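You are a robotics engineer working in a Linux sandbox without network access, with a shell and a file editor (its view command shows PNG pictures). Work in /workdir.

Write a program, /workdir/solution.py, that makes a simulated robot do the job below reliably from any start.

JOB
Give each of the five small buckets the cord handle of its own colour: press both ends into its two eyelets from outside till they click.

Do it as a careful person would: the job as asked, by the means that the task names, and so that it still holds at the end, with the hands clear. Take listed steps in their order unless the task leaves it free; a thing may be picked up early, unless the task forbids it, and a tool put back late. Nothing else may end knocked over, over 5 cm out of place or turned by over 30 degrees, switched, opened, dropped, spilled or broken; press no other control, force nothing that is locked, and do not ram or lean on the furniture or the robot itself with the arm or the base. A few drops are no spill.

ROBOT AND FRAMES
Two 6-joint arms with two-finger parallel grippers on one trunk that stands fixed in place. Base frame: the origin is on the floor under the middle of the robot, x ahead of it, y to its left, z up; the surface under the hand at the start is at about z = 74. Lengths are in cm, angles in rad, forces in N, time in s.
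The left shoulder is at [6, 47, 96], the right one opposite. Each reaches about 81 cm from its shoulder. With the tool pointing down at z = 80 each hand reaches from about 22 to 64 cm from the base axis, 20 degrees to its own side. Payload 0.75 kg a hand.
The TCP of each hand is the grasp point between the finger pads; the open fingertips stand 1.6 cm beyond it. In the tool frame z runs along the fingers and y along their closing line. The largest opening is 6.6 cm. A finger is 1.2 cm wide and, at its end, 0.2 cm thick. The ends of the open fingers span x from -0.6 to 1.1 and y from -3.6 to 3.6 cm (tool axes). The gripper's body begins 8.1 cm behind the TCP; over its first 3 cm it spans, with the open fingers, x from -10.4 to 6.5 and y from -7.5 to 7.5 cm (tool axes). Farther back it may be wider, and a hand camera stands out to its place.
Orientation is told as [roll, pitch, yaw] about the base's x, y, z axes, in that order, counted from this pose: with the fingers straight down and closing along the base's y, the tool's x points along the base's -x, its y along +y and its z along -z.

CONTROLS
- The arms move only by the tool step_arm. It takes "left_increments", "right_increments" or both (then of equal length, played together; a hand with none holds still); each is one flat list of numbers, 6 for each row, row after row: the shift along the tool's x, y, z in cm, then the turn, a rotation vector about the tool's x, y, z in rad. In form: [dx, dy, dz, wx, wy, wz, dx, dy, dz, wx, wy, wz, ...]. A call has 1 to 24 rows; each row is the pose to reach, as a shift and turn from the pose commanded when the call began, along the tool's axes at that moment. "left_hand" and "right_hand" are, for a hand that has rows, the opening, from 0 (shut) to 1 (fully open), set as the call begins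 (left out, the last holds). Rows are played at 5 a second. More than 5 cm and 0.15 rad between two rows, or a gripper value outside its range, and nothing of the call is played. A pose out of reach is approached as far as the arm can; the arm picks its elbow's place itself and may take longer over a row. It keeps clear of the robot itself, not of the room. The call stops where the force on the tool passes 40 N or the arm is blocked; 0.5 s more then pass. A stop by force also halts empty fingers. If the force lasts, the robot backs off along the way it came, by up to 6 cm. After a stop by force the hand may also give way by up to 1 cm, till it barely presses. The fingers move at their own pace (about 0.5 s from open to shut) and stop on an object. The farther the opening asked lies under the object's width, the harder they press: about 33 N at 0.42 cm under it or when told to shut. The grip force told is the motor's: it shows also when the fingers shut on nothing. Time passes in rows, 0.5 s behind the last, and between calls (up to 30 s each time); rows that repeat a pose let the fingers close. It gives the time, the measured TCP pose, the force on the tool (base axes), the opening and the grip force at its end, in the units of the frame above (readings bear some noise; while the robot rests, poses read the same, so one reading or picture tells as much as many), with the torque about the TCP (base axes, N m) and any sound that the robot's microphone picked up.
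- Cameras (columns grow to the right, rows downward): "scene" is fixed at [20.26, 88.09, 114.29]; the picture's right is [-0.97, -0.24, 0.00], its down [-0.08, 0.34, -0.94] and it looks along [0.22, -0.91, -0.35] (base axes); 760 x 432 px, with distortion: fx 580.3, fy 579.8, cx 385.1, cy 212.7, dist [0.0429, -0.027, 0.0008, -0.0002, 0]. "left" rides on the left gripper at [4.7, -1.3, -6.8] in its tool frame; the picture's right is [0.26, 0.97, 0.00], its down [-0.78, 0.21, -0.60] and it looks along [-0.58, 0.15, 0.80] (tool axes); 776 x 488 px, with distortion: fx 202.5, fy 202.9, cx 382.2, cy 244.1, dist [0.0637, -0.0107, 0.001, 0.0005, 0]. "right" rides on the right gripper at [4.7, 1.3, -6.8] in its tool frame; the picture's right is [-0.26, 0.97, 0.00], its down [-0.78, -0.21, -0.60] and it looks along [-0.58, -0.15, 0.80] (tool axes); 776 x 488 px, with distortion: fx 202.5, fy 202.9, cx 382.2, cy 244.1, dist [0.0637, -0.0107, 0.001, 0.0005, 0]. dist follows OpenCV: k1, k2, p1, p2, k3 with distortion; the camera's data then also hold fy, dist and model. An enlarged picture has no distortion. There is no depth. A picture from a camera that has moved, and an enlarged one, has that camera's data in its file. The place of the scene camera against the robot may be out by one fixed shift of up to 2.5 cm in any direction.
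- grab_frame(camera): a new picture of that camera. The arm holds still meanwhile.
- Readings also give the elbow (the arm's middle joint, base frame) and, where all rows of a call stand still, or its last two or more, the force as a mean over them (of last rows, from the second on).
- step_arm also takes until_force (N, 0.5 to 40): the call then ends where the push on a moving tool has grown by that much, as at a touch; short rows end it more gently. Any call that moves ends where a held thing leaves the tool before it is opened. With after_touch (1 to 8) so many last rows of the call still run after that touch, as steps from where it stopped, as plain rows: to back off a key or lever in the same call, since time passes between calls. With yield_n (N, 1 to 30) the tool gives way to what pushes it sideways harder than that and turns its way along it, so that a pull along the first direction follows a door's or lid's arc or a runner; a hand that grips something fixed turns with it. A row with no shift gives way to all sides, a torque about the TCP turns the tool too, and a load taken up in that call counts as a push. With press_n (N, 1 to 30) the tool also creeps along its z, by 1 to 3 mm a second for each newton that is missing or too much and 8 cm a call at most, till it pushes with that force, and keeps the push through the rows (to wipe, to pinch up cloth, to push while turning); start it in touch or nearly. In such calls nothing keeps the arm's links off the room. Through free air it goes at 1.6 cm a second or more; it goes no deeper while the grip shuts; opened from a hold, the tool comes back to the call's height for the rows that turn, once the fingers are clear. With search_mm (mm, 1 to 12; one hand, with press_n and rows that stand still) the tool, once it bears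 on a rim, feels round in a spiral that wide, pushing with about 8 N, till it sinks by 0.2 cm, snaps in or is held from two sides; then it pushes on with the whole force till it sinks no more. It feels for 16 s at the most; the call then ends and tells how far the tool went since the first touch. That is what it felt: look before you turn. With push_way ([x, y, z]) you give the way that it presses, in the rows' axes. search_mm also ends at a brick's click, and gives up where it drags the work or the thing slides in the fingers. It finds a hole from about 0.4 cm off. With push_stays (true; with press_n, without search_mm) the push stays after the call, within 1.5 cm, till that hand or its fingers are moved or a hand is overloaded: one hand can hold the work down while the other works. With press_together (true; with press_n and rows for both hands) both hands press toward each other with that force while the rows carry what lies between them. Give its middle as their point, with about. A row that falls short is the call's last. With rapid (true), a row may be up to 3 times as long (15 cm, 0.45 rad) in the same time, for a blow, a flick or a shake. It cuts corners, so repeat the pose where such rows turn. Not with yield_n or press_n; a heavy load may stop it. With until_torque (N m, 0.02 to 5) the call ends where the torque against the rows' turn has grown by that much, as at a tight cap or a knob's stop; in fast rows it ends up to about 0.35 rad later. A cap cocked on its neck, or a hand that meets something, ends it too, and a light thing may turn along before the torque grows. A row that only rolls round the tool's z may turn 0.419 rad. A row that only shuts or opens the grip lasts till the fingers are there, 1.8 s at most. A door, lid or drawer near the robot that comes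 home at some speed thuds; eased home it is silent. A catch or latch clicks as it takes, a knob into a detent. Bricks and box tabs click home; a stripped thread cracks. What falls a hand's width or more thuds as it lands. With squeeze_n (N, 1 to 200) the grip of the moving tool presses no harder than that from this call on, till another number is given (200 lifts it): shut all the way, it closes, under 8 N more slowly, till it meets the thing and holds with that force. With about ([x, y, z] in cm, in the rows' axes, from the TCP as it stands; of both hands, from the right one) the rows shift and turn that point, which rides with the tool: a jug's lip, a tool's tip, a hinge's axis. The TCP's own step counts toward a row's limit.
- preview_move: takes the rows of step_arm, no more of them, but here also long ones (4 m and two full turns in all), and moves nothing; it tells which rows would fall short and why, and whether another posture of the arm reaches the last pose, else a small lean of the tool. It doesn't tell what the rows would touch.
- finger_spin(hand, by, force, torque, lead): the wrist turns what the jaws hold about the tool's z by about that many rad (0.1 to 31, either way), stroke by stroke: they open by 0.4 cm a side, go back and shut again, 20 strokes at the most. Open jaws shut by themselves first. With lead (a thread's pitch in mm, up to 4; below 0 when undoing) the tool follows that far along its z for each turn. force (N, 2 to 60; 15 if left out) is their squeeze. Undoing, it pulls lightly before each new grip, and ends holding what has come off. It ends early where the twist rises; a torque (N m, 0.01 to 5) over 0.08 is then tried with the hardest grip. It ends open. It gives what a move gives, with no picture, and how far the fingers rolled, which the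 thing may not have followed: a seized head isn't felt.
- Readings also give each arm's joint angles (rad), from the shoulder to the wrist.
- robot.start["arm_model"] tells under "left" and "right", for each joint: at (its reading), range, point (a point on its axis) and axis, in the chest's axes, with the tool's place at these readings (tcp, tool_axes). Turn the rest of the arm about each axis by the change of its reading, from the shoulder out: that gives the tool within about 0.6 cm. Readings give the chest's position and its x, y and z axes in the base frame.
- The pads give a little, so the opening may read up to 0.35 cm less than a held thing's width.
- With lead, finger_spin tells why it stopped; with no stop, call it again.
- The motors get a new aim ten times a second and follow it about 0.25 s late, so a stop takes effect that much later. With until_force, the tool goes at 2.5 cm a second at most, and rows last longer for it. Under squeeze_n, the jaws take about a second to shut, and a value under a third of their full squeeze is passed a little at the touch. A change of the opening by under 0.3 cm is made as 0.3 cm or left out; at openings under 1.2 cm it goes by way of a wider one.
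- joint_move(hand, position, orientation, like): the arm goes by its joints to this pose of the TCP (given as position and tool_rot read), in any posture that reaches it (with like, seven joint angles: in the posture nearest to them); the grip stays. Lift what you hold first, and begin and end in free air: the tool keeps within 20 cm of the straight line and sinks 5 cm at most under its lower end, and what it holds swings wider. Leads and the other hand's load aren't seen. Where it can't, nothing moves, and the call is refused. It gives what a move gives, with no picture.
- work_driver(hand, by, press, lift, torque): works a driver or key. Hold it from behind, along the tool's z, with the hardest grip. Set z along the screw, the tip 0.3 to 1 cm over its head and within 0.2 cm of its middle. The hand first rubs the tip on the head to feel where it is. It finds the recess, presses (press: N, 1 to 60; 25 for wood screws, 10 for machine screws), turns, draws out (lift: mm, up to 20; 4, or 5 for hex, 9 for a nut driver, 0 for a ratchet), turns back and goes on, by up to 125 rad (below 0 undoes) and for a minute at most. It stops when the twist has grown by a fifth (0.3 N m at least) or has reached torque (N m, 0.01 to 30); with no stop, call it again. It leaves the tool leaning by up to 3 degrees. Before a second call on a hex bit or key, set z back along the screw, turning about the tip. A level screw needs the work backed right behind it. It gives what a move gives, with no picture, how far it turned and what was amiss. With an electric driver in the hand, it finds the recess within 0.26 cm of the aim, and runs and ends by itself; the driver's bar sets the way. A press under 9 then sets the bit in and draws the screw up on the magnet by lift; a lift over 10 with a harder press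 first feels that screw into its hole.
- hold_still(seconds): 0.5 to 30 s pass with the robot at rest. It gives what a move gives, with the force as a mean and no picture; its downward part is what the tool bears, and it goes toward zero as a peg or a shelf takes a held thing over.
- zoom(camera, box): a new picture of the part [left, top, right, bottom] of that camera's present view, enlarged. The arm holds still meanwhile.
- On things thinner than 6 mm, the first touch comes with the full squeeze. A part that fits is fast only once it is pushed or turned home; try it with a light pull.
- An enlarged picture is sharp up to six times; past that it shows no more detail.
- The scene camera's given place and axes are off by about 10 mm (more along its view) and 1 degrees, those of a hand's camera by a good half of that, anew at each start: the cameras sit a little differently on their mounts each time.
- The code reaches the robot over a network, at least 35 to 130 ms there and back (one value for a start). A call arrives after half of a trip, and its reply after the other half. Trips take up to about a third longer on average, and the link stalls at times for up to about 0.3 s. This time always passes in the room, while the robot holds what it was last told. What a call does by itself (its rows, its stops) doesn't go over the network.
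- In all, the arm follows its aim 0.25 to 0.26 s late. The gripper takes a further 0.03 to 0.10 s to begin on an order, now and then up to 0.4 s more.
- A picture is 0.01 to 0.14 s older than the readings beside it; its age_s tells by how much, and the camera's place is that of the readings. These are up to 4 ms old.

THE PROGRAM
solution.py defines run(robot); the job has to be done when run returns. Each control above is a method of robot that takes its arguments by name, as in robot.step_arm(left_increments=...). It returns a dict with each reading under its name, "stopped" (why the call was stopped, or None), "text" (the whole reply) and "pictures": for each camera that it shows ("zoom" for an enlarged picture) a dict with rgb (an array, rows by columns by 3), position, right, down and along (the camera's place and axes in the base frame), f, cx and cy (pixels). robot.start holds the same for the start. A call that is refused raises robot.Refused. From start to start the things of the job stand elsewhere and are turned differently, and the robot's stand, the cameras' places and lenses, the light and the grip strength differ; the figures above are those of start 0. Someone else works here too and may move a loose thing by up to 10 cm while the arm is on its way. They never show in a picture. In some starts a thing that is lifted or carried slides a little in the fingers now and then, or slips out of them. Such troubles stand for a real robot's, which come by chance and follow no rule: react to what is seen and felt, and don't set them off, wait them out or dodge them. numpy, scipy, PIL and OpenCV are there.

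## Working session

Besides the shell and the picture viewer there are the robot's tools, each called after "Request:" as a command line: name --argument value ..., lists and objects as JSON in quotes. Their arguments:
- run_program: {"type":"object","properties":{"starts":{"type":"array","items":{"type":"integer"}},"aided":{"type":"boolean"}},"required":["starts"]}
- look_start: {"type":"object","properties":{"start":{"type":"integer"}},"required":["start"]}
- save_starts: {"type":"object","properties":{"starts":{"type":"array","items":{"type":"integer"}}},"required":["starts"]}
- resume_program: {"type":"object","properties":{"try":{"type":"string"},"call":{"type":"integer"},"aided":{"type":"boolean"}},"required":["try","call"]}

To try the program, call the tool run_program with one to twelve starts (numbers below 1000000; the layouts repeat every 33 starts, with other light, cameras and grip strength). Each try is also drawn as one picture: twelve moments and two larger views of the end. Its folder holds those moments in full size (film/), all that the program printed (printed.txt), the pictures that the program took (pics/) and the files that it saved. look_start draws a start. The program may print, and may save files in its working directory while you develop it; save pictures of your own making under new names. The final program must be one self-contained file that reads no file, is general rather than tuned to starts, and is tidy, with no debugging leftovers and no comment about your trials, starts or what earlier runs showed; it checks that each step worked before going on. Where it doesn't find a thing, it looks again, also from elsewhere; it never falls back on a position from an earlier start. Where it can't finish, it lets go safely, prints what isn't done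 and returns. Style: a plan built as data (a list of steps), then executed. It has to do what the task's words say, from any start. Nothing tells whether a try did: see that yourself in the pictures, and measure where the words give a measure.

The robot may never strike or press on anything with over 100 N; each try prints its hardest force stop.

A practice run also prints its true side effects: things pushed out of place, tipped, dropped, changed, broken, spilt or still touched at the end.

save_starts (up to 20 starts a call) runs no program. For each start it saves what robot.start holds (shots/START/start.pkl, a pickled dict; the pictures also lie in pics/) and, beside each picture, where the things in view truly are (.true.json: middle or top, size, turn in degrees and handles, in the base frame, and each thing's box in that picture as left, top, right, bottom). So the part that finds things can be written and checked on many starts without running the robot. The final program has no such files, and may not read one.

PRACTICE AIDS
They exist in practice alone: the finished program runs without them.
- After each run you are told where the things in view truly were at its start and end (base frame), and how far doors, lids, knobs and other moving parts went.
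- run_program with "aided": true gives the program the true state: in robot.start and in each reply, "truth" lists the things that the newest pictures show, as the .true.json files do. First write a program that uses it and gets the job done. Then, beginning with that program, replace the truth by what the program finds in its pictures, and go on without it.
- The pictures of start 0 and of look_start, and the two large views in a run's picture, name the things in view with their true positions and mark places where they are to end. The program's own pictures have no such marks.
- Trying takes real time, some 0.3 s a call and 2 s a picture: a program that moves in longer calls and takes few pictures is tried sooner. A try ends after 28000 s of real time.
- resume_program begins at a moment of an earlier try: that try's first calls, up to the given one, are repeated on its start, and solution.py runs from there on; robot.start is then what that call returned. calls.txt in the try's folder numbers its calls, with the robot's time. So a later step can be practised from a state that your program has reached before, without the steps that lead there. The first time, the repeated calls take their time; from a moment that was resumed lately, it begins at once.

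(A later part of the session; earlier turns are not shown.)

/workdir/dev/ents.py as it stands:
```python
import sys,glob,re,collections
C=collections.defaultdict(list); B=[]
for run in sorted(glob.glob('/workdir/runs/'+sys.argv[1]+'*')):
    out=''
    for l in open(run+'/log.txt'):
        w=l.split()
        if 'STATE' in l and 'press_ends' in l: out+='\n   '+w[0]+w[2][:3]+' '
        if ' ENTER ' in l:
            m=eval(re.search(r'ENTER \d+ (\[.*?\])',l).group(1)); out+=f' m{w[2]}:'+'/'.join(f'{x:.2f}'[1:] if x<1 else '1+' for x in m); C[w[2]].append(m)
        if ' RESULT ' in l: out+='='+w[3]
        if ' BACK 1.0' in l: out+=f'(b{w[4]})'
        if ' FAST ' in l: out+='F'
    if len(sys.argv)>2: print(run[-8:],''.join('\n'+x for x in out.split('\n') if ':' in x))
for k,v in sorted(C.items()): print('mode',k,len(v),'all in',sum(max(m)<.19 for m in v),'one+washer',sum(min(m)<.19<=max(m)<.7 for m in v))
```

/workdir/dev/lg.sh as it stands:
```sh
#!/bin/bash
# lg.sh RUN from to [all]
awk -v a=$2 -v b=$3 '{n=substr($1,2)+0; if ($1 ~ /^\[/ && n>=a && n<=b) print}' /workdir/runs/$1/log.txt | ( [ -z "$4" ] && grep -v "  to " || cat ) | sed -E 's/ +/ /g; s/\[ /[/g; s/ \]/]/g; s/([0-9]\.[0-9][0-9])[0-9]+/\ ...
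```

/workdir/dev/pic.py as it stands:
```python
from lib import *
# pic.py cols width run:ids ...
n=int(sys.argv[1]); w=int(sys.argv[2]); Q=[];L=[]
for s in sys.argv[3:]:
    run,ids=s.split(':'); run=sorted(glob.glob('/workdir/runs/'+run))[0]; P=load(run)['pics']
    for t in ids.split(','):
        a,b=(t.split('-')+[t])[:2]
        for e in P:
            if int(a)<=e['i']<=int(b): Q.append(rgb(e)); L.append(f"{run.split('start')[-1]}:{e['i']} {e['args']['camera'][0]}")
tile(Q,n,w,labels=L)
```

Request:
run_program --starts '[133,137,138,140,143,144,145,146,147,148,149,150]'

```text
start 133: the program ran to its end; ended at 990 s after 712 calls; force stops 0; side effects: none; picture: runs/039_start133/film.png
truly, at the start (base frame, cm): cord handle middle [45.9, -12.2, 74.3]; cord end middle [42.5, -19.3, 74.6], turned -25.0 degrees; cord end middle [46.7, -21.3, 74.6], turned 155.0 degrees; cord handle middle [32.8, -24.6, 74.3]; cord end middle [35.3, -32.9, 74.6], turned 35.0 degrees; cord end middle [39.3, -30.3, 74.6], turned -150.0 degrees; cord handle middle [45.3, 25.7, 74.3]; cord end middle [38.6, 31.3, 74.6], turned 38.0 degrees; cord end middle [42.5, 34.0, 74.6], turned -148.0 degrees; cord handle middle [37.5, 35.6, 74.3]; cord end middle [38.3, 43.5, 74.6], turned -5.0 degrees; cord end middle [43.1, 42.9, 74.6], turned 170.0 degrees; cord handle middle [37.0, -3.8, 74.3]; cord end middle [33.6, 4.2, 74.6], turned 9.0 degrees; cord end middle [38.3, 4.8, 74.6], turned -175.0 degrees; small bucket middle [56.5, 8.0, 79.4], turned -86.0 degrees
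truly, at the end (base frame, cm): cord handle middle [60.1, 41.7, 79.6]; cord end middle [52.8, 43.2, 83.2], turned 100.0 degrees; cord handle middle [58.3, 26.5, 79.2]; cord end middle [53.1, 31.2, 83.2], turned 67.0 degrees; cord end middle [65.4, 26.2, 83.2], turned -113.0 degrees; cord handle middle [57.1, 4.9, 79.8]; cord end middle [50.1, 7.4, 83.2], turned -86.0 degrees; cord end middle [63.3, 8.8, 83.2], turned -84.0 degrees; cord handle middle [57.7, -5.3, 79.3]; cord end middle [50.8, -7.7, 83.2], turned 87.0 degrees; cord handle middle [58.3, -26.0, 79.2]; cord end middle [64.8, -29.0, 83.2], turned 89.0 degrees; cord end middle [51.5, -28.7, 83.2], turned 89.0 degrees; small bucket middle [59.4, 44.4, 79.4], turned 101.0 degrees; small bucket middle [58.2, -28.9, 79.4], turned -91.0 degrees; small bucket middle [59.3, 28.7, 79.4], turned -112.0 degrees

start 137: the program ran to its end; ended at 1015 s after 712 calls; force stops 0; side effects: none; picture: runs/039_start137/film.png
truly, at the start (base frame, cm): cord handle middle [35.1, -16.4, 74.3]; cord end middle [35.6, -25.0, 74.6], turned 22.0 degrees; cord end middle [40.1, -23.4, 74.6], turned -163.0 degrees; cord handle middle [28.5, -35.0, 74.3]; cord end middle [30.5, -43.5, 74.6], turned 31.0 degrees; cord end middle [34.7, -41.2, 74.6], turned -153.0 degrees; cord handle middle [36.4, 17.9, 74.3]; cord end middle [34.1, 25.9, 74.6], turned 172.0 degrees; cord end middle [37.7, 26.6, 74.6], turned -172.0 degrees; cord handle middle [29.7, 27.2, 74.3]; cord end middle [27.7, 35.7, 74.6], turned -3.0 degrees; cord end middle [32.6, 35.4, 74.6], turned 177.0 degrees; cord handle middle [40.5, -6.6, 74.3]; cord end middle [36.1, 0.9, 74.6], turned 17.0 degrees; cord end middle [40.7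, 2.1, 74.6], turned -168.0 degrees; small bucket middle [53.5, 22.9, 79.4], turned -117.0 degrees
truly, at the end (base frame, cm): cord handle middle [43.3, 43.2, 79.2]; cord end middle [38.5, 37.8, 83.2], turned 118.0 degrees; cord end middle [50.5, 43.7, 83.2], turned -63.0 degrees; cord handle middle [52.5, 20.3, 79.2]; cord end middle [48.3, 25.9, 83.2], turned 57.0 degrees; cord handle middle [52.0, 0.5, 79.3]; cord end middle [45.0, 2.9, 83.2], turned -84.0 degrees; cord end middle [58.3, 3.8, 83.2], turned -86.0 degrees; cord handle middle [51.4, -8.2, 79.4]; cord end middle [58.0, -11.1, 83.2], turned 89.0 degrees; cord end middle [44.7, -11.0, 83.2], turned 91.0 degrees; cord handle middle [52.2, -37.1, 79.2]; cord end middle [46.0, -33.1, 83.2], turned -101.0 degrees; small bucket middle [44.5, 40.7, 79.4], turned -64.0 degrees; small bucket middle [52.5, -34.4, 79.4], turned -101.0 degrees; small bucket middle [54.0, 22.5, 79.4], turned -122.0 degrees

start 138: the program ran to its end; ended at 974 s after 680 calls; force stops 0; side effects: none; picture: runs/039_start138/film.png
truly, at the start (base frame, cm): cord handle middle [38.9, -8.3, 74.3]; cord end middle [36.3, -16.6, 74.6], turned 1.0 degrees; cord end middle [41.1, -16.7, 74.6], turned 177.0 degrees; cord handle middle [28.8, -34.8, 74.3]; cord end middle [30.9, -43.3, 74.6], turned 32.0 degrees; cord end middle [35.0, -40.9, 74.6], turned -152.0 degrees; cord handle middle [39.2, 9.4, 74.3]; cord end middle [37.0, 17.8, 74.6], turned 1.0 degrees; cord end middle [41.8, 17.7, 74.6], turned 176.0 degrees; cord handle middle [36.3, 24.6, 74.3]; cord end middle [38.3, 33.1, 74.6], turned -27.0 degrees; cord end middle [42.5, 30.8, 74.6], turned 149.0 degrees; cord handle middle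 [28.0, -9.7, 74.3]; cord end middle [29.8, -1.1, 74.6], turned -25.0 degrees; cord end middle [34.0, -3.4, 74.6], turned 150.0 degrees; small bucket middle [52.2, -12.4, 79.4], turned -79.0 degrees
truly, at the end (base frame, cm): cord handle middle [53.8, 35.8, 79.3]; cord end middle [60.7, 38.0, 83.2], turned -90.0 degrees; cord end middle [47.5, 39.3, 83.2], turned 85.0 degrees; cord handle middle [53.2, 22.8, 80.0]; cord end middle [46.7, 19.0, 83.2], turned -86.0 degrees; cord end middle [60.1, 20.1, 83.2], turned -86.0 degrees; cord handle middle [52.4, 0.4, 79.3]; cord end middle [45.4, 2.2, 83.2], turned -75.0 degrees; cord handle middle [52.3, -9.7, 79.6]; cord end middle [59.3, -12.1, 83.3], turned 98.0 degrees; cord handle middle [43.8, -27.3, 79.3]; cord end middle [50.6, -29.8, 83.2], turned 98.0 degrees; cord end middle [37.3, -30.4, 83.2], turned 93.0 degrees; small bucket middle [43.9, -30.1, 79.4], turned 93.0 degrees; small bucket middle [54.1, 38.6, 79.4], turned -96.0 degrees; small bucket middle [53.4, 19.6, 79.4], turned 95.0 degrees

start 140: the program ran to its end; ended at 1007 s after 672 calls; force stops 0; side effects: none; picture: runs/039_start140/film.png
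truly, at the start (base frame, cm): cord handle middle [39.4, -11.7, 74.3]; cord end middle [34.4, -18.8, 74.6], turned -19.0 degrees; cord end middle [38.9, -20.4, 74.6], turned -153.0 degrees; cord handle middle [31.2, -27.2, 74.2]; cord end middle [32.9, -35.8, 74.6], turned -152.0 degrees; cord end middle [37.1, -33.5, 74.6], turned -152.0 degrees; cord handle middle [42.7, 9.4, 74.3]; cord end middle [39.7, 17.5, 74.6], turned 7.0 degrees; cord end middle [44.5, 17.9, 74.6], turned -178.0 degrees; cord handle middle [37.9, 36.0, 74.3]; cord end middle [34.1, 42.9, 74.6], turned 30.0 degrees; cord end middle [38.4, 45.2, 74.6], turned -155.0 degrees; cord handle middle [40.4, -13.1, 74.3]; cord end middle [39.4, -4.4, 74.6], turned -10.0 degrees; cord end middle [44.3, -5.3, 74.6], turned 169.0 degrees; small bucket middle [56.6, -19.6, 79.4], turned -75.0 degrees
truly, at the end (base frame, cm): cord handle middle [47.5, 34.4, 79.3]; cord end middle [41.3, 30.8, 83.5], turned 110.0 degrees; cord end middle [54.5, 32.6, 83.3], turned -82.0 degrees; cord handle middle [55.7, 11.7, 79.2]; cord end middle [49.0, 13.8, 83.2], turned 93.0 degrees; cord end middle [62.3, 14.5, 83.2], turned -76.0 degrees; cord handle middle [56.8, 0.9, 79.3]; cord end middle [50.1, -1.5, 83.2], turned 85.0 degrees; cord handle middle [56.0, -16.5, 79.4]; cord end middle [63.0, -16.9, 83.4], turned 101.0 degrees; cord end middle [50.5, -21.5, 83.2], turned 110.0 degrees; cord handle middle [50.0, -39.2, 79.2]; cord end middle [56.5, -42.2, 83.2], turned -135.0 degrees; cord end middle [47.3, -32.5, 83.2], turned -137.0 degrees; small bucket middle [47.8, 31.6, 79.5], turned 98.0 degrees; small bucket middle [51.9, -37.3, 79.4], turned -137.0 degrees

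start 143: the program ran to its end; ended at 1078 s after 705 calls; force stops 0; side effects: none; picture: runs/039_start143/film.png
truly, at the start (base frame, cm): cord handle middle [32.9, -24.8, 74.3]; cord end middle [26.5, -30.7, 74.6], turned 149.0 degrees; cord end middle [30.8, -33.3, 74.6], turned 148.0 degrees; cord handle middle [28.2, -37.7, 74.3]; cord end middle [29.1, -46.4, 74.6], turned 21.0 degrees; cord end middle [33.4, -44.7, 74.6], turned -159.0 degrees; cord handle middle [25.1, 5.0, 74.3]; cord end middle [27.6, 13.4, 74.6], turned -30.0 degrees; cord end middle [31.7, 10.8, 74.6], turned 145.0 degrees; cord handle middle [37.3, 15.3, 74.3]; cord end middle [33.3, 23.0, 74.6], turned 13.0 degrees; cord end middle [38.0, 23.9, 74.6], turned -171.0 degrees; cord handle middle [31.2, -8.0, 74.3]; cord end middle [24.7, -2.2, 74.6], turned 35.0 degrees; cord end middle [28.7, 0.4, 74.6], turned -150.0 degrees; small bucket middle [49.3, 10.2, 79.4], turned -124.0 degrees
truly, at the end (base frame, cm): cord handle middle [47.6, 7.3, 79.2]; cord end middle [54.6, 5.6, 83.2], turned -121.0 degrees; cord end middle [43.9, 13.5, 83.2], turned 53.0 degrees; cord handle middle [47.2, -4.7, 79.1]; cord end middle [40.4, -7.1, 83.2], turned 89.0 degrees; cord end middle [53.7, -7.2, 83.2], turned -92.0 degrees; cord handle middle [50.6, -19.8, 79.8]; cord end middle [57.7, -21.7, 83.2], turned 99.0 degrees; cord end middle [44.6, -24.2, 83.2], turned 103.0 degrees; cord handle middle [47.5, -45.3, 79.3]; cord end middle [43.1, -39.7, 83.7], turned -123.0 degrees; small bucket middle [48.7, -43.0, 79.5], turned -121.0 degrees; small bucket middle [53.6, 29.2, 79.4], turned -87.0 degrees; small bucket middle [51.2, -23.0, 79.4], turned -80.0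 degrees; small bucket middle [49.2, 9.5, 79.4], turned -126.0 degrees

start 144: the program ran to its end; ended at 1552 s after 991 calls; force stops 0; side effects: none; picture: runs/039_start144/film.png
truly, at the start (base frame, cm): cord handle middle [40.0, -14.6, 74.3]; cord end middle [35.7, -22.1, 74.6], turned -12.0 degrees; cord end middle [40.4, -23.3, 74.6], turned 164.0 degrees; cord handle middle [37.5, -39.6, 74.3]; cord end middle [37.4, -48.3, 74.6], turned 17.0 degrees; cord end middle [42.0, -47.1, 74.6], turned -167.0 degrees; cord handle middle [36.5, 3.5, 74.3]; cord end middle [32.1, 10.0, 74.6], turned 32.0 degrees; cord end middle [36.2, 12.6, 74.6], turned -148.0 degrees; cord handle middle [27.8, 27.4, 74.3]; cord end middle [25.1, 35.7, 74.6], turned 5.0 degrees; cord end middle [29.9, 35.9, 74.6], turned -180.0 degrees; cord handle middle [24.0, -10.9, 74.3]; cord end middle [21.7, -2.4, 74.6], turned 1.0 degrees; cord end middle [26.5, -2.5, 74.6], turned 177.0 degrees; small bucket middle [52.2, 15.4, 79.4], turned -114.0 degrees
truly, at the end (base frame, cm): cord handle middle [43.8, 30.0, 79.3]; cord end middle [48.8, 35.3, 83.3], turned 110.0 degrees; cord end middle [36.5, 29.8, 83.3], turned 113.0 degrees; cord handle middle [35.2, -17.6, 74.6]; cord end middle [28.3, -20.7, 74.7], turned -91.0 degrees; cord end middle [31.4, -22.4, 74.6], turned -4.0 degrees; cord handle middle [47.7, -2.8, 80.0]; cord end middle [41.9, 2.1, 83.2], turned -111.0 degrees; cord handle middle [27.8, 27.5, 74.3]; cord end middle [24.8, 35.8, 74.6], turned -176.0 degrees; cord end middle [29.9, 35.9, 74.6], turned -180.0 degrees; cord handle middle [47.1, -37.6, 79.8]; cord end middle [40.0, -35.2, 83.2], turned -86.0 degrees; small bucket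 middle [42.6, 32.7, 79.5], turned 114.0 degrees; small bucket middle [46.7, -34.5, 79.4], turned 96.0 degrees; small bucket middle [54.1, 17.7, 79.4], turned -108.0 degrees
Not done: the yellow bucket's handle has 0 of its 2 ends in.
Not done: the black bucket's handle has 0 of its 2 ends in.

start 145: the program ran to its end; ended at 1085 s after 738 calls; force stops 0; side effects: none; picture: runs/039_start145/film.png
truly, at the start (base frame, cm): cord handle middle [37.5, -10.6, 74.4]; cord end middle [31.0, -13.0, 74.6], turned 175.0 degrees; cord end middle [36.2, -12.7, 74.7], turned -163.0 degrees; cord handle middle [33.9, -26.0, 74.3]; cord end middle [33.3, -34.7, 74.6], turned 14.0 degrees; cord end middle [38.0, -33.7, 74.6], turned -170.0 degrees; cord handle middle [39.2, 9.3, 74.3]; cord end middle [36.3, 17.5, 74.6], turned 6.0 degrees; cord end middle [41.1, 17.8, 74.6], turned -179.0 degrees; cord handle middle [34.4, 43.1, 74.3]; cord end middle [35.8, 51.7, 74.6], turned -23.0 degrees; cord end middle [40.1, 49.7, 74.6], turned 153.0 degrees; cord handle middle [38.9, -9.0, 74.3]; cord end middle [32.7, -3.6, 74.6], turned -154.0 degrees; cord end middle [35.9, -0.5, 74.6], turned 35.0 degrees; small bucket middle [52.4, -12.1, 79.4], turned -80.0 degrees
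truly, at the end (base frame, cm): cord handle middle [52.8, 37.9, 81.4]; cord end middle [57.6, 43.5, 83.5], turned 112.0 degrees; cord end middle [46.0, 37.1, 83.1], turned -63.0 degrees; cord handle middle [49.8, 19.7, 79.2]; cord end middle [43.2, 22.2, 83.5], turned 88.0 degrees; cord handle middle [52.7, 0.7, 79.2]; cord end middle [45.5, 2.3, 83.2], turned -78.0 degrees; cord handle middle [52.9, -9.0, 79.8]; cord end middle [59.6, -12.0, 83.2], turned 89.0 degrees; cord end middle [46.3, -12.3, 83.2], turned 92.0 degrees; cord handle middle [59.8, -31.0, 79.5]; cord end middle [53.7, -34.7, 83.4], turned -79.0 degrees; small bucket middle [51.9, 40.3, 79.5], turned 119.0 degrees; small bucket middle [49.8, 22.2, 79.5], turned 89.0 degrees; small bucket middle [60.2, -33.7, 79.6], turned -83.0 degrees; small bucket middle [52.9, -12.1, 79.4], turned -88.0 degrees

start 146: the program ran to its end; ended at 1243 s after 919 calls; force stops 0; side effects: none; picture: runs/039_start146/film.png
truly, at the start (base frame, cm): cord handle middle [43.3, -11.8, 74.3]; cord end middle [40.0, -19.8, 74.6], turned -6.0 degrees; cord end middle [44.8, -20.3, 74.6], turned -6.0 degrees; cord handle middle [33.7, -19.3, 74.3]; cord end middle [35.1, -27.9, 74.6], turned 27.0 degrees; cord end middle [39.5, -25.8, 74.6], turned -157.0 degrees; cord handle middle [38.4, 10.9, 74.3]; cord end middle [40.1, 16.4, 74.6], turned 12.0 degrees; cord end middle [44.9, 17.3, 74.6], turned 141.0 degrees; cord handle middle [31.1, 38.0, 74.3]; cord end middle [27.7, 46.1, 74.6], turned 9.0 degrees; cord end middle [32.5, 46.6, 74.6], turned -176.0 degrees; cord handle middle [43.1, 0.0, 74.3]; cord end middle [37.9, 7.0, 74.6], turned -165.0 degrees; cord end middle [42.6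, 8.7, 74.6], turned -160.0 degrees; small bucket middle [55.2, 19.1, 79.4], turned -92.0 degrees
truly, at the end (base frame, cm): cord handle middle [50.3, 35.3, 79.7]; cord end middle [57.3, 37.6, 83.2], turned 84.0 degrees; cord end middle [44.1, 39.2, 83.2], turned 84.0 degrees; cord handle middle [55.1, 18.8, 79.1]; cord end middle [48.6, 21.4, 83.2], turned 90.0 degrees; cord end middle [61.9, 21.2, 83.2], turned 88.0 degrees; cord handle middle [56.3, 2.2, 79.9]; cord end middle [49.6, 3.8, 83.2], turned 93.0 degrees; cord end middle [62.7, 6.1, 83.2], turned -81.0 degrees; cord handle middle [54.1, -14.4, 79.2]; cord end middle [61.2, -14.2, 83.1], turned -109.0 degrees; cord end middle [48.5, -10.0, 83.4], turned 89.0 degrees; cord handle middle [53.3, -30.9, 79.8]; cord end middle [57.8, -36.7, 83.2], turned 64.0 degrees; cord end middle [45.9, -30.8, 83.2], turned 64.0 degrees; small bucket middle [50.7, 38.4, 79.4], turned -97.0 degrees

start 147: the program ran to its end; ended at 1195 s after 819 calls; force stops 0; side effects: none; picture: runs/039_start147/film.png
truly, at the start (base frame, cm): cord handle middle [42.6, 0.4, 74.3]; cord end middle [36.7, -5.9, 74.6], turned -27.0 degrees; cord end middle [40.8, -8.1, 74.6], turned 152.0 degrees; cord handle middle [38.5, -37.7, 74.3]; cord end middle [38.1, -46.4, 74.6], turned 16.0 degrees; cord end middle [42.8, -45.3, 74.6], turned -169.0 degrees; cord handle middle [36.0, 14.2, 74.3]; cord end middle [38.8, 22.5, 74.6], turned -32.0 degrees; cord end middle [42.8, 19.7, 74.6], turned 143.0 degrees; cord handle middle [33.5, 43.3, 74.3]; cord end middle [37.0, 51.3, 74.6], turned -38.0 degrees; cord end middle [40.7, 48.2, 74.6], turned 138.0 degrees; cord handle middle [35.5, -4.1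, 74.5]; cord end middle [37.1, -1.0, 74.6], turned 19.0 degrees; cord end middle [41.4, 1.0, 74.6], turned -160.0 degrees; small bucket middle [51.5, 3.0, 79.4], turned -86.0 degrees
truly, at the end (base frame, cm): cord handle middle [51.2, 36.1, 79.8]; cord end middle [57.8, 39.5, 83.2], turned 91.0 degrees; cord end middle [44.5, 39.1, 83.2], turned 91.0 degrees; cord handle middle [53.9, 19.3, 79.5]; cord end middle [61.2, 20.1, 83.2], turned 71.0 degrees; cord end middle [48.5, 24.2, 83.2], turned 72.0 degrees; cord handle middle [54.6, 2.0, 79.3]; cord end middle [47.4, 3.7, 83.2], turned -79.0 degrees; cord handle middle [59.2, -10.1, 79.9]; cord end middle [53.1, -14.2, 83.2], turned 99.0 degrees; cord handle middle [29.4, -14.1, 74.4]; cord end middle [34.1, -17.0, 74.6], turned 130.0 degrees; cord end middle [31.5, -17.1, 74.6], turned -137.0 degrees; small bucket middle [51.1, 39.3, 79.4], turned 92.0 degrees; small bucket middle [51.7, -31.2, 79.4], turned -98.0 degrees; small bucket middle [54.8, 22.2, 79.4], turned -108.0 degrees
Not done: the purple bucket's handle has 0 of its 2 ends in.

start 148: the program ran to its end; ended at 979 s after 664 calls; force stops 0; side effects: none; picture: runs/039_start148/film.png
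truly, at the start (base frame, cm): cord handle middle [29.3, -10.8, 74.3]; cord end middle [26.8, -19.2, 74.6], turned 2.0 degrees; cord end middle [31.6, -19.2, 74.6], turned 177.0 degrees; cord handle middle [26.2, -29.1, 74.2]; cord end middle [28.1, -37.6, 74.6], turned -151.0 degrees; cord end middle [32.3, -35.3, 74.6], turned -151.0 degrees; cord handle middle [33.9, 12.2, 74.3]; cord end middle [32.1, 20.7, 74.6], turned -2.0 degrees; cord end middle [36.9, 20.4, 74.6], turned 174.0 degrees; cord handle middle [34.2, 34.9, 74.3]; cord end middle [29.1, 42.0, 74.6], turned 22.0 degrees; cord end middle [33.6, 43.6, 74.6], turned -162.0 degrees; cord handle middle [40.1, -7.8, 74.3]; cord end middle [34.7, -0.9, 74.6], turned 25.0 degrees; cord end middle [39.1, 0.9, 74.6], turned -160.0 degrees; small bucket middle [50.0, -12.3, 79.4], turned -90.0 degrees
truly, at the end (base frame, cm): cord handle middle [64.7, 36.5, 79.5]; cord end middle [57.4, 37.4, 83.2], turned 108.0 degrees; cord handle middle [54.3, 16.7, 79.5]; cord end middle [47.6, 19.5, 83.2], turned 89.0 degrees; cord handle middle [51.6, 0.1, 79.3]; cord end middle [44.5, 2.2, 83.2], turned -85.0 degrees; cord end middle [57.7, 3.7, 83.2], turned -83.0 degrees; cord handle middle [49.9, -14.6, 79.0]; cord end middle [56.7, -12.5, 83.2], turned -93.0 degrees; cord end middle [43.3, -11.8, 83.4], turned 90.0 degrees; cord handle middle [45.0, -35.2, 79.3]; cord end middle [51.5, -38.0, 83.2], turned -135.0 degrees; cord end middle [42.1, -28.4, 83.2], turned -137.0 degrees; small bucket middle [46.8, -33.2, 79.4], turned -135.0 degrees; small bucket middle [54.3, 19.6, 79.4], turned -89.0 degrees; small bucket middle [64.1, 38.9, 79.7], turned -75.0 degrees

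start 149: the program ran to its end; ended at 1267 s after 859 calls; force stops 0; side effects: none; picture: runs/039_start149/film.png
truly, at the start (base frame, cm): cord handle middle [39.5, -10.1, 74.3]; cord end middle [34.0, -16.8, 74.6], turned -21.0 degrees; cord end middle [38.3, -18.7, 74.6], turned 155.0 degrees; cord handle middle [35.8, -34.7, 74.3]; cord end middle [35.9, -43.4, 74.6], turned 18.0 degrees; cord handle middle [42.5, 10.0, 74.3]; cord end middle [39.6, 17.0, 74.6], turned 27.0 degrees; cord end middle [43.9, 19.1, 74.6], turned -158.0 degrees; cord handle middle [35.4, 35.2, 74.3]; cord end middle [29.2, 41.3, 74.6], turned 32.0 degrees; cord end middle [33.4, 43.7, 74.6], turned -152.0 degrees; cord handle middle [25.7, 7.9, 74.1]; cord end middle [28.6, 16.1, 74.6], turned -36.0 degrees; cord end middle [32.4, 13.3, 74.6], turned -36.0 degrees; small bucket middle [43.2, -31.4, 79.4], turned -97.0 degrees; small bucket middle [56.4, -13.3, 79.4], turned -65.0 degrees
truly, at the end (base frame, cm): cord handle middle [44.9, 41.7, 79.7]; cord end middle [40.2, 35.8, 83.2], turned -62.0 degrees; cord end middle [52.2, 41.9, 83.2], turned -64.0 degrees; cord handle middle [57.6, 20.2, 79.3]; cord end middle [63.2, 24.7, 83.2], turned -73.0 degrees; cord end middle [50.3, 21.2, 83.2], turned 105.0 degrees; cord handle middle [56.4, -0.3, 76.5]; cord end middle [47.5, -11.4, 74.6], turned 106.0 degrees; cord end middle [58.2, 6.4, 83.4], turned -62.0 degrees; cord handle middle [56.2, -10.4, 79.3]; cord end middle [63.4, -11.1, 83.4], turned 107.0 degrees; cord end middle [50.8, -15.3, 83.1], turned 106.0 degrees; cord handle middle [43.3, -30.9, 79.1]; cord end middle [50.3, -30.2, 83.2], turned -105.0 degrees; cord end middle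 [37.5, -26.7, 83.2], turned -104.0 degrees; small bucket middle [46.2, 38.9, 79.4], turned -63.0 degrees
Not done: the orange bucket's handle has 1 of its 2 ends in.

start 150: the program ran to its end; ended at 1033 s after 728 calls; force stops 0; side effects: none; picture: runs/039_start150/film.png
truly, at the start (base frame, cm): cord handle middle [39.6, 4.3, 74.3]; cord end middle [34.3, -2.4, 74.6], turned 158.0 degrees; cord end middle [38.9, -4.5, 74.6], turned 151.0 degrees; cord handle middle [36.5, -26.2, 74.3]; cord end middle [33.3, -34.3, 74.6], turned -3.0 degrees; cord end middle [38.1, -34.8, 74.6], turned 173.0 degrees; cord handle middle [36.2, 17.6, 74.3]; cord end middle [37.4, 26.2, 74.6], turned 156.0 degrees; cord end middle [41.8, 24.3, 74.6], turned 156.0 degrees; cord handle middle [38.5, 40.8, 74.3]; cord end middle [34.7, 48.7, 74.6], turned 12.0 degrees; cord end middle [39.5, 49.5, 74.6], turned -173.0 degrees; cord handle middle [35.5, 9.2, 74.4]; cord end middle [34.5, 17.9, 74.6], turned -9.0 degrees; cord end middle [39.4, 16.9, 74.6], turned 167.0 degrees; small bucket middle [59.4, 29.3, 79.4], turned -95.0 degrees
truly, at the end (base frame, cm): cord handle middle [57.1, 43.0, 81.1]; cord end middle [51.0, 46.8, 83.2], turned 85.0 degrees; cord end middle [64.2, 45.2, 83.4], turned 83.0 degrees; cord handle middle [61.2, 33.3, 78.9]; cord end middle [64.8, 27.1, 83.2], turned 5.0 degrees; cord handle middle [57.7, 5.1, 79.7]; cord end middle [63.5, 9.3, 83.2], turned 101.0 degrees; cord end middle [50.5, 6.7, 83.2], turned 100.0 degrees; cord handle middle [55.6, -5.7, 79.3]; cord end middle [62.8, -4.7, 83.2], turned -64.0 degrees; cord end middle [51.4, -11.6, 83.2], turned 121.0 degrees; cord handle middle [50.1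, -31.5, 79.1]; cord end middle [57.1, -31.1, 83.2], turned -108.0 degrees; cord end middle [44.4, -27.2, 83.2], turned 70.0 degrees; small bucket middle [50.8, -29.1, 79.4], turned -107.0 degrees; small bucket middle [57.7, 46.0, 79.5], turned -96.0 degrees
```

```bash
cd /workdir; for r in runs/039*; do echo == $r; grep -E "TROUBLE|Traceback|thud|REACH" $r/log.txt | cut -c1-130; done; python3 dev/ents.py 039 1
```

```text
== runs/039_start133
== runs/039_start137
[559] TROUBLE purple put_back the purple bucket is not where it was
== runs/039_start138
== runs/039_start140
== runs/039_start143
== runs/039_start144
[394] REACH ["left hand out of reach, approached as far as the arm can: row 2 (row 2: the arm would meet the robot's body; short b
[398] REACH ["left hand out of reach, approached as far as the arm can: row 3 (row 3: the arm would meet the robot's body; short b
[401] TROUBLE yellow pick_cord the fingers did not get the plug properly
[436] TROUBLE yellow pick_cord the fingers did not get the plug properly
[513] TROUBLE black take_both_ends the black cord's end is not where it was
[532] TROUBLE black take_both_ends the black cord's end is not where it was
[559] TROUBLE black take_both_ends the black cord's end is not where it was
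[594] TROUBLE black take_both_ends the fingers did not get the plug properly
[621] TROUBLE black take_both_ends the black cord's end is not where it was
[648] TROUBLE black take_both_ends the black cord's end is not where it was
[683] TROUBLE black take_both_ends the fingers did not get the plug properly
[747] REACH ["left hand out of reach, approached as far as the arm can: row 3 (row 3: the arm would meet the robot's body; short b
[750] TROUBLE yellow pick_cord the fingers did not get the plug properly
[801] TROUBLE yellow pick_cord the fingers did not get the plug properly
[852] TROUBLE yellow pick_cord the fingers did not get the plug properly
[903] TROUBLE yellow pick_cord the fingers did not get the plug properly
[954] TROUBLE yellow pick_cord the fingers did not get the plug properly
== runs/039_start145
== runs/039_start146
[805] TROUBLE purple press_ends_in the plug has shifted in the left hand
== runs/039_start147
[287] TROUBLE purple bring_bucket the purple cord's end is not where it was
[302] TROUBLE purple bring_bucket the purple cord's end is not where it was
[326] TROUBLE purple bring_bucket the purple cord's end is not where it was
[349] TROUBLE purple bring_bucket the purple cord's end is not where it was
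[372] TROUBLE purple bring_bucket the purple cord's end is not where it was
[398] TROUBLE purple bring_bucket the purple cord's end is not where it was
[422] TROUBLE purple bring_bucket the purple cord's end is not where it was
== runs/039_start148
== runs/039_start149
[455] TROUBLE orange press_ends_in the plug has shifted in the left hand
[533] TROUBLE orange press_ends_in the left hand cannot reach [47.   8.3 92. ]
[559] TROUBLE orange press_ends_in the left hand cannot reach [46.3  9.5 95.1]
[568] TROUBLE orange press_ends_in the left hand cannot reach [46.3  9.4 95.1]
[577] TROUBLE orange press_ends_in the left hand cannot reach [46.3  9.4 95.1]
[586] TROUBLE orange press_ends_in the left hand cannot reach [46.2  9.4 95.1]
[595] TROUBLE orange press_ends_in the left hand cannot reach [46.3  9.4 95.2]
== runs/039_start150
[48] HEARD thud
[158] TROUBLE black bring_bucket the black bucket is not where it was
start133 
   [81]pur  m1:.74/.47 m1:.27/.07=1(b1.07)F m0:.06=1(b0.07)
   [232]gre  m1:.07/.04=2(b0.09)
   [337]bla  m1:.38/.06=1(b0.98)F m0:.04=1(b0.02)
   [463]yel  m1:.13/.14=2(b0.05)
   [585]ora  m1:.27/.79 m1:.71/.70 m1:.32/.85 m1:.01/.08=2(b0.03)
start137 
   [83]gre  m1:.10/1+ m1:.74/1+ m1:.09/.10=2(b0.11)
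   [228]yel  m1:.50/.04=1(b1.07)F m0:.03=1(b0.06)
   [356]bla  m1:.08/.49=1(b0.98)F m0:.34 m0:.05=1(b0.09)
   [514]pur  m1:.02/.09=2(b0.14)
   [656]ora  m1:.10/.06=2(b0.07)
start138 
   [87]pur  m1:1+/.08 m1:.07/.12=2(b0.06)
   [216]gre  m1:1+ m1:.27/.11=1(b1.13)F m0:.92 m0:.28 m0:.02=1(b0.05)
   [396]yel  m1:.08/.22=2(b0.1)
   [499]ora  m1:.07/.17=2(b0.08)
   [624]bla  m1:.07/.11=2(b0.14)
start140 
   [81]ora  m1:.03/.20=1(b0.99)F m0:.27 m0:.05=1(b0.04)
   [214]gre  m1:.44 m1:.12/.13=2(b0.05)
   [342]bla  m1:.10/.15=2(b0.07)
   [445]yel  m1:.12/.48=1(b0.99)FFF m0:.25 m0:.04=1(b0.06)
   [615]pur  m1:.11/.06=2(b0.04)
start143 
   [84]ora  m1:.06/.12=1(b1.03)F m0:.02=1(b0.03)
   [230]yel  m1:.74/.31 m1:.08/.05=1(b0.87)F m0:.08=1(b0.07)
   [384]gre  m1:.38/.09=1(b1.03)F m0:.43 m0:.08=1(b0.06)
   [537]pur  m1:.05/.09=2(b0.15)
   [647]bla  m1:.10/.14=2(b0.1)
start144 
   [104]pur  m1:.13/.10=2(b0.27)
   [211]gre  m1:.07/.03=2(b0.12)
   [331]ora  m1:.08/.09=2(b0.02)
start145 
   [83]gre  m1:1+/1+ m1:.58/.35 m1:.38/.08=1(b1.07)F m0:.05=1(b0.04)
   [259]bla  m1:.10/.11=2(b0.11)
   [387]pur  m1:.06/.04=2(b0.06)
   [494]ora  m1:.10/.53=1(b1.01)F m0:.21 m0:.16=1(b0.11)
   [657]yel  m1:.59/.98 m1:.10/.12=2(b0.11)
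start146 
   [102]gre  m1:.11/.02=2(b0.06)
   [206]bla  m1:.93/1+ m1:.38 m1:.20/.03=2(b0.08)
   [355]ora  m1:.97 m1:.60 m1:.30 m1:1+ m1:1+/.75 m1:.09/.11=2(b0.08)
   [573]yel  m1:.08/1+ m1:.98/.30 m1:.32/.13=1(b0.96)F m0:.05=1(b0.03)
   [740]pur  m1:.26 m1:.86/1+
   [829]pur  m1:.52/.06=1(b0.99)F m0:.31 m0:.10=1(b0.06)
start147 
   [83]ora  m1:.09/.04=2(b0.06)
   [191]bla  m1:.62/.82 m1:.08/.03=2(b0.07)
   [521]yel  m1:.27/.34 m1:.33/.34 m1:.10/.05=2(b0.11)
   [699]gre  m1:.43/.43 m1:.07/1+ m1:1+/.04 m1:.06/.06=2(b0.05)
start148 
   [81]gre  m1:.33/.23 m1:.21/.03=2(b0.17)
   [207]ora  m1:.34/.08=1(b1.13)F m0:.05=1(b0.04)
   [352]pur  m1:.02/.02=2(b0.18)
   [460]bla  m1:.44/.03=1(b1.07)F m0:.02=1(b0.09)
   [579]yel  m1:1+/.42 m1:.08/.03=2(b0.1)
start149 
   [84]pur  m1:.09/.42=1(b1.09)F m0:.06=1(b0.06)
   [230]gre  m1:.67/.07=1(b1.03)F m0:.06=1(b0.14)
   [355]ora  m1:.58/1+ m1:.81/.65 m1:.24/.27 m1:.51/.16=1(b1.17)F
   [477]ora  m0:.35 m0:.31 m0:.18=0
   [684]yel  m1:1+/.08 m1:.08/.12=2(b0.08)
   [804]bla  m1:.08/.25=2(b0.08)
start150 
   [84]pur  m1:.07/.05=2(b0.04)
   [203]bla  m1:.95/.27 m1:.26/.41 m1:1+/1+ m1:.07/.06=2(b0.07)
   [396]gre  m1:.79/.70 m1:.10/.03=2(b0.08)
   [528]yel  m1:.08/.05=2(b0.06)
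   [653]ora  m1:.87/.08 m1:.09/.06=2(b0.05)
mode 0 29 all in 19 one+washer 0
mode 1 98 all in 36 one+washer 21
```

```bash
cd /workdir/dev; ./lg.sh 039_start147 255 305 1 | head -70; OMP_NUM_THREADS=1 python3 pic.py 4 420 039_start147:268-287,302,326,349 039_start144:505-513,532,559
```

```text
[255] shut 0.12
[256] to left [28.8 7.9 86.7] err [-0.03 0.01 0.03] F [-0.4 -0.5 -2.9] w 0.12
[257] to left [34.8 8.5 86.7] err [-0.05 -0.06 -0.09] F [-1.5 3.1 -0.3] w 0.09
[258] to left [50.7 17.7 86.7] err [-0.03 -0.01 -0.13] F [-4.8 4.4 -0.3] w 0.09
[259] to left [50.7 17.7 83.8] err [0.04 -0.02 -0.03] F [0. -0.6 2.6] w 0.09
[261] to left [49.7 18. 87.5] err [-0.02 0. 0.11] F [4.1 -3.9 0.] w 2.81
[262] to left [49.7 18. 93.] err [-0.02 -0.08 0.05] F [-1.7 0.2 -1.8] w 2.81
[263] to left [44.8 25.1 95.5] err [-0.06 -0.03 0.4] F [4.3 -1.8 -0.8] w 6.6
[264] sight black [54.77 22.15 84.46] [0.00 0.00 1.] 0.92 eye 0.38 2.83
[264] STATE purple_make_room cpu 62 t 390.4
[264] STATE purple_pick_cord cpu 62 t 390.4
[264] pick plan 8.8, 'right', [36.72, -0.43 , 74.63], 0.2, 0
[265] to left [30. 42. 102.] err [-0.07 0.13 0.06] F [3.2 -0.4 1.8] w 6.6
[266] to right [37.4 -1.6 93.] err [0.13 -0.03 -0.01] F [-3.6 -5. -0.9] w 2.81
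[268] to right [37.6 -1.9 80.6] err [-0.01 0.02 -0.11] F [0.4 0.4 2.3] w 2.81
[269] plug 0.76 0 [36.23 -0.23 74.40] [-0.51 0.85 0.01] in hand [-0.83 0.27 6.38] [-0.98 0.01 0.18]
[270] to right [37.1 -1.7 77.1] err [0.08 -0.11 -0.23] F [0.4 0.3 1.7] w 2.81
[271] plug 0.72 0 [36.25 -0.34 74.46] [-0.51 0.85 -0.02] in hand [-1.19 0.03 2.76] [-0.97 0.00 0.23]
[272] to right [36.9 -1.5 75.5] err [0.34 0.21 0.43] F [-4.7 -5.5 4.9] w 2.19
[273] plug 0.7 0 [36.33 -0.12 74.44] [-0.58 0.80 0.01] in hand [-1.15 0.23 1.69] [-0.98 0.08 0.16]
[274] to right nudge err [0.36 0.15 0.32] F [2.4 1.1 5.8] trim [2. -1. 8. 0. -4. -1.]
[275] plug 0.69 0 [36.42 0.01 74.46] [-0.59 0.80 0.] in hand [-1.17 0.23 1.55] [-0.97 0.09 0.18]
[276] to right nudge err [0.23 -0.02 0.28] F [0.7 -1.6 3.6] trim [5. 4. 7. 1. -2. 1.]
[277] plug 0.7 0 [36.42 0.05 74.41] [-0.58 0.81 -0.01] in hand [-1.19 0.17 1.60] [-0.97 0.09 0.19]
[278] shut 1.13 32.6
[279] held right [-1.20 -0.01 1.63] [-0.97 -0.01 0.23] 0.59 fault 1.0
[280] to right [37.3 -1.1 93.] err [0.02 0.19 0.19] F [-0.4 1.1 -2.6] w 1.13
[281] to right [36.9 -1.4 121.] err [-0.21 -0.2 0.51] F [-0.2 0. -2.] w 1.13
[283] to right [35. -38. 125.] err [0.03 -0.1 -0.06] F [2.6 1.7 2.7] w 1.13
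[283] STATE purple_bring_bucket cpu 66 t 422.0
[284] to left [35.8 -4.2 99.] err [-0.17 0.16 -0.19] F [-3.4 3.3 -0.1] w 6.6
[284] to right [35. -17. 128.] err [-0.12 -0.14 0.24] F [-1.5 -3.7 -5.1] w 1.13
[287] plug 0.37 0 [36.71 -13.62 98.33] [-0.04 0.01 -0.99] in hand [1.35 -1.76 9.19] [-0.98 0.05 0.19]
[287] TROUBLE purple bring_bucket the purple cord's end is not where it was
[287] STATE purple_recover cpu 67 t 430.6
[289] to left [30. 42. 102.] err [-0.11 -0.01 -0.01] F [3.3 -0.7 1.3] w 6.6
[290] to right [35. -38. 125.] err [-0.26 -0.07 -0.26] F [1.9 1.5 2.1] w 1.13
[291] to left [40. 35.5 104.8] err [-0.17 -0.07 0.13] F [-2.5 1.3 -1.7] w 6.6
[293] to left [42. 13.5 104.8] err [-0.17 -0.06 -0.02] F [-2.5 3.3 -2.9] w 6.6
[295] to left [34. 11.5 104.8] err [0.15 -0.09 0.02] F [-3. 3.9 -1.4] w 6.6
[297] to left [34. 41.5 104.8] err [0.06 -0.16 -0.18] F [3.2 -0.9 0.5] w 6.6
[298] STATE purple_make_room cpu 70 t 446.6
[298] STATE purple_pick_cord cpu 70 t 446.6
[298] STATE purple_bring_bucket cpu 70 t 446.6
[299] to left [35.8 -4.2 99.] err [-0.25 0.28 -0.11] F [-3.3 3.7 0.7] w 6.6
[299] to right [35. -17. 128.] err [-0.19 -0.1 0.31] F [-0.9 -3.3 -4.] w 1.13
[302] plug 0.42 0 [36.87 -13.77 98.40] [0.09 -0.05 -0.99] in hand [1.38 -2.01 9.42] [-0.96 -0.10 0.24]
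[302] TROUBLE purple bring_bucket the purple cord's end is not where it was
[302] STATE purple_recover cpu 70 t 458.2
[304] to left [30. 42. 102.] err [-0.11 -0.13 -0.12] F [3.6 -0.7 0.8] w 6.6
[305] to right [35. -38. 125.] err [-0.1 0.07 -0.16] F [1.6 0.4 3.] w 1.13
```

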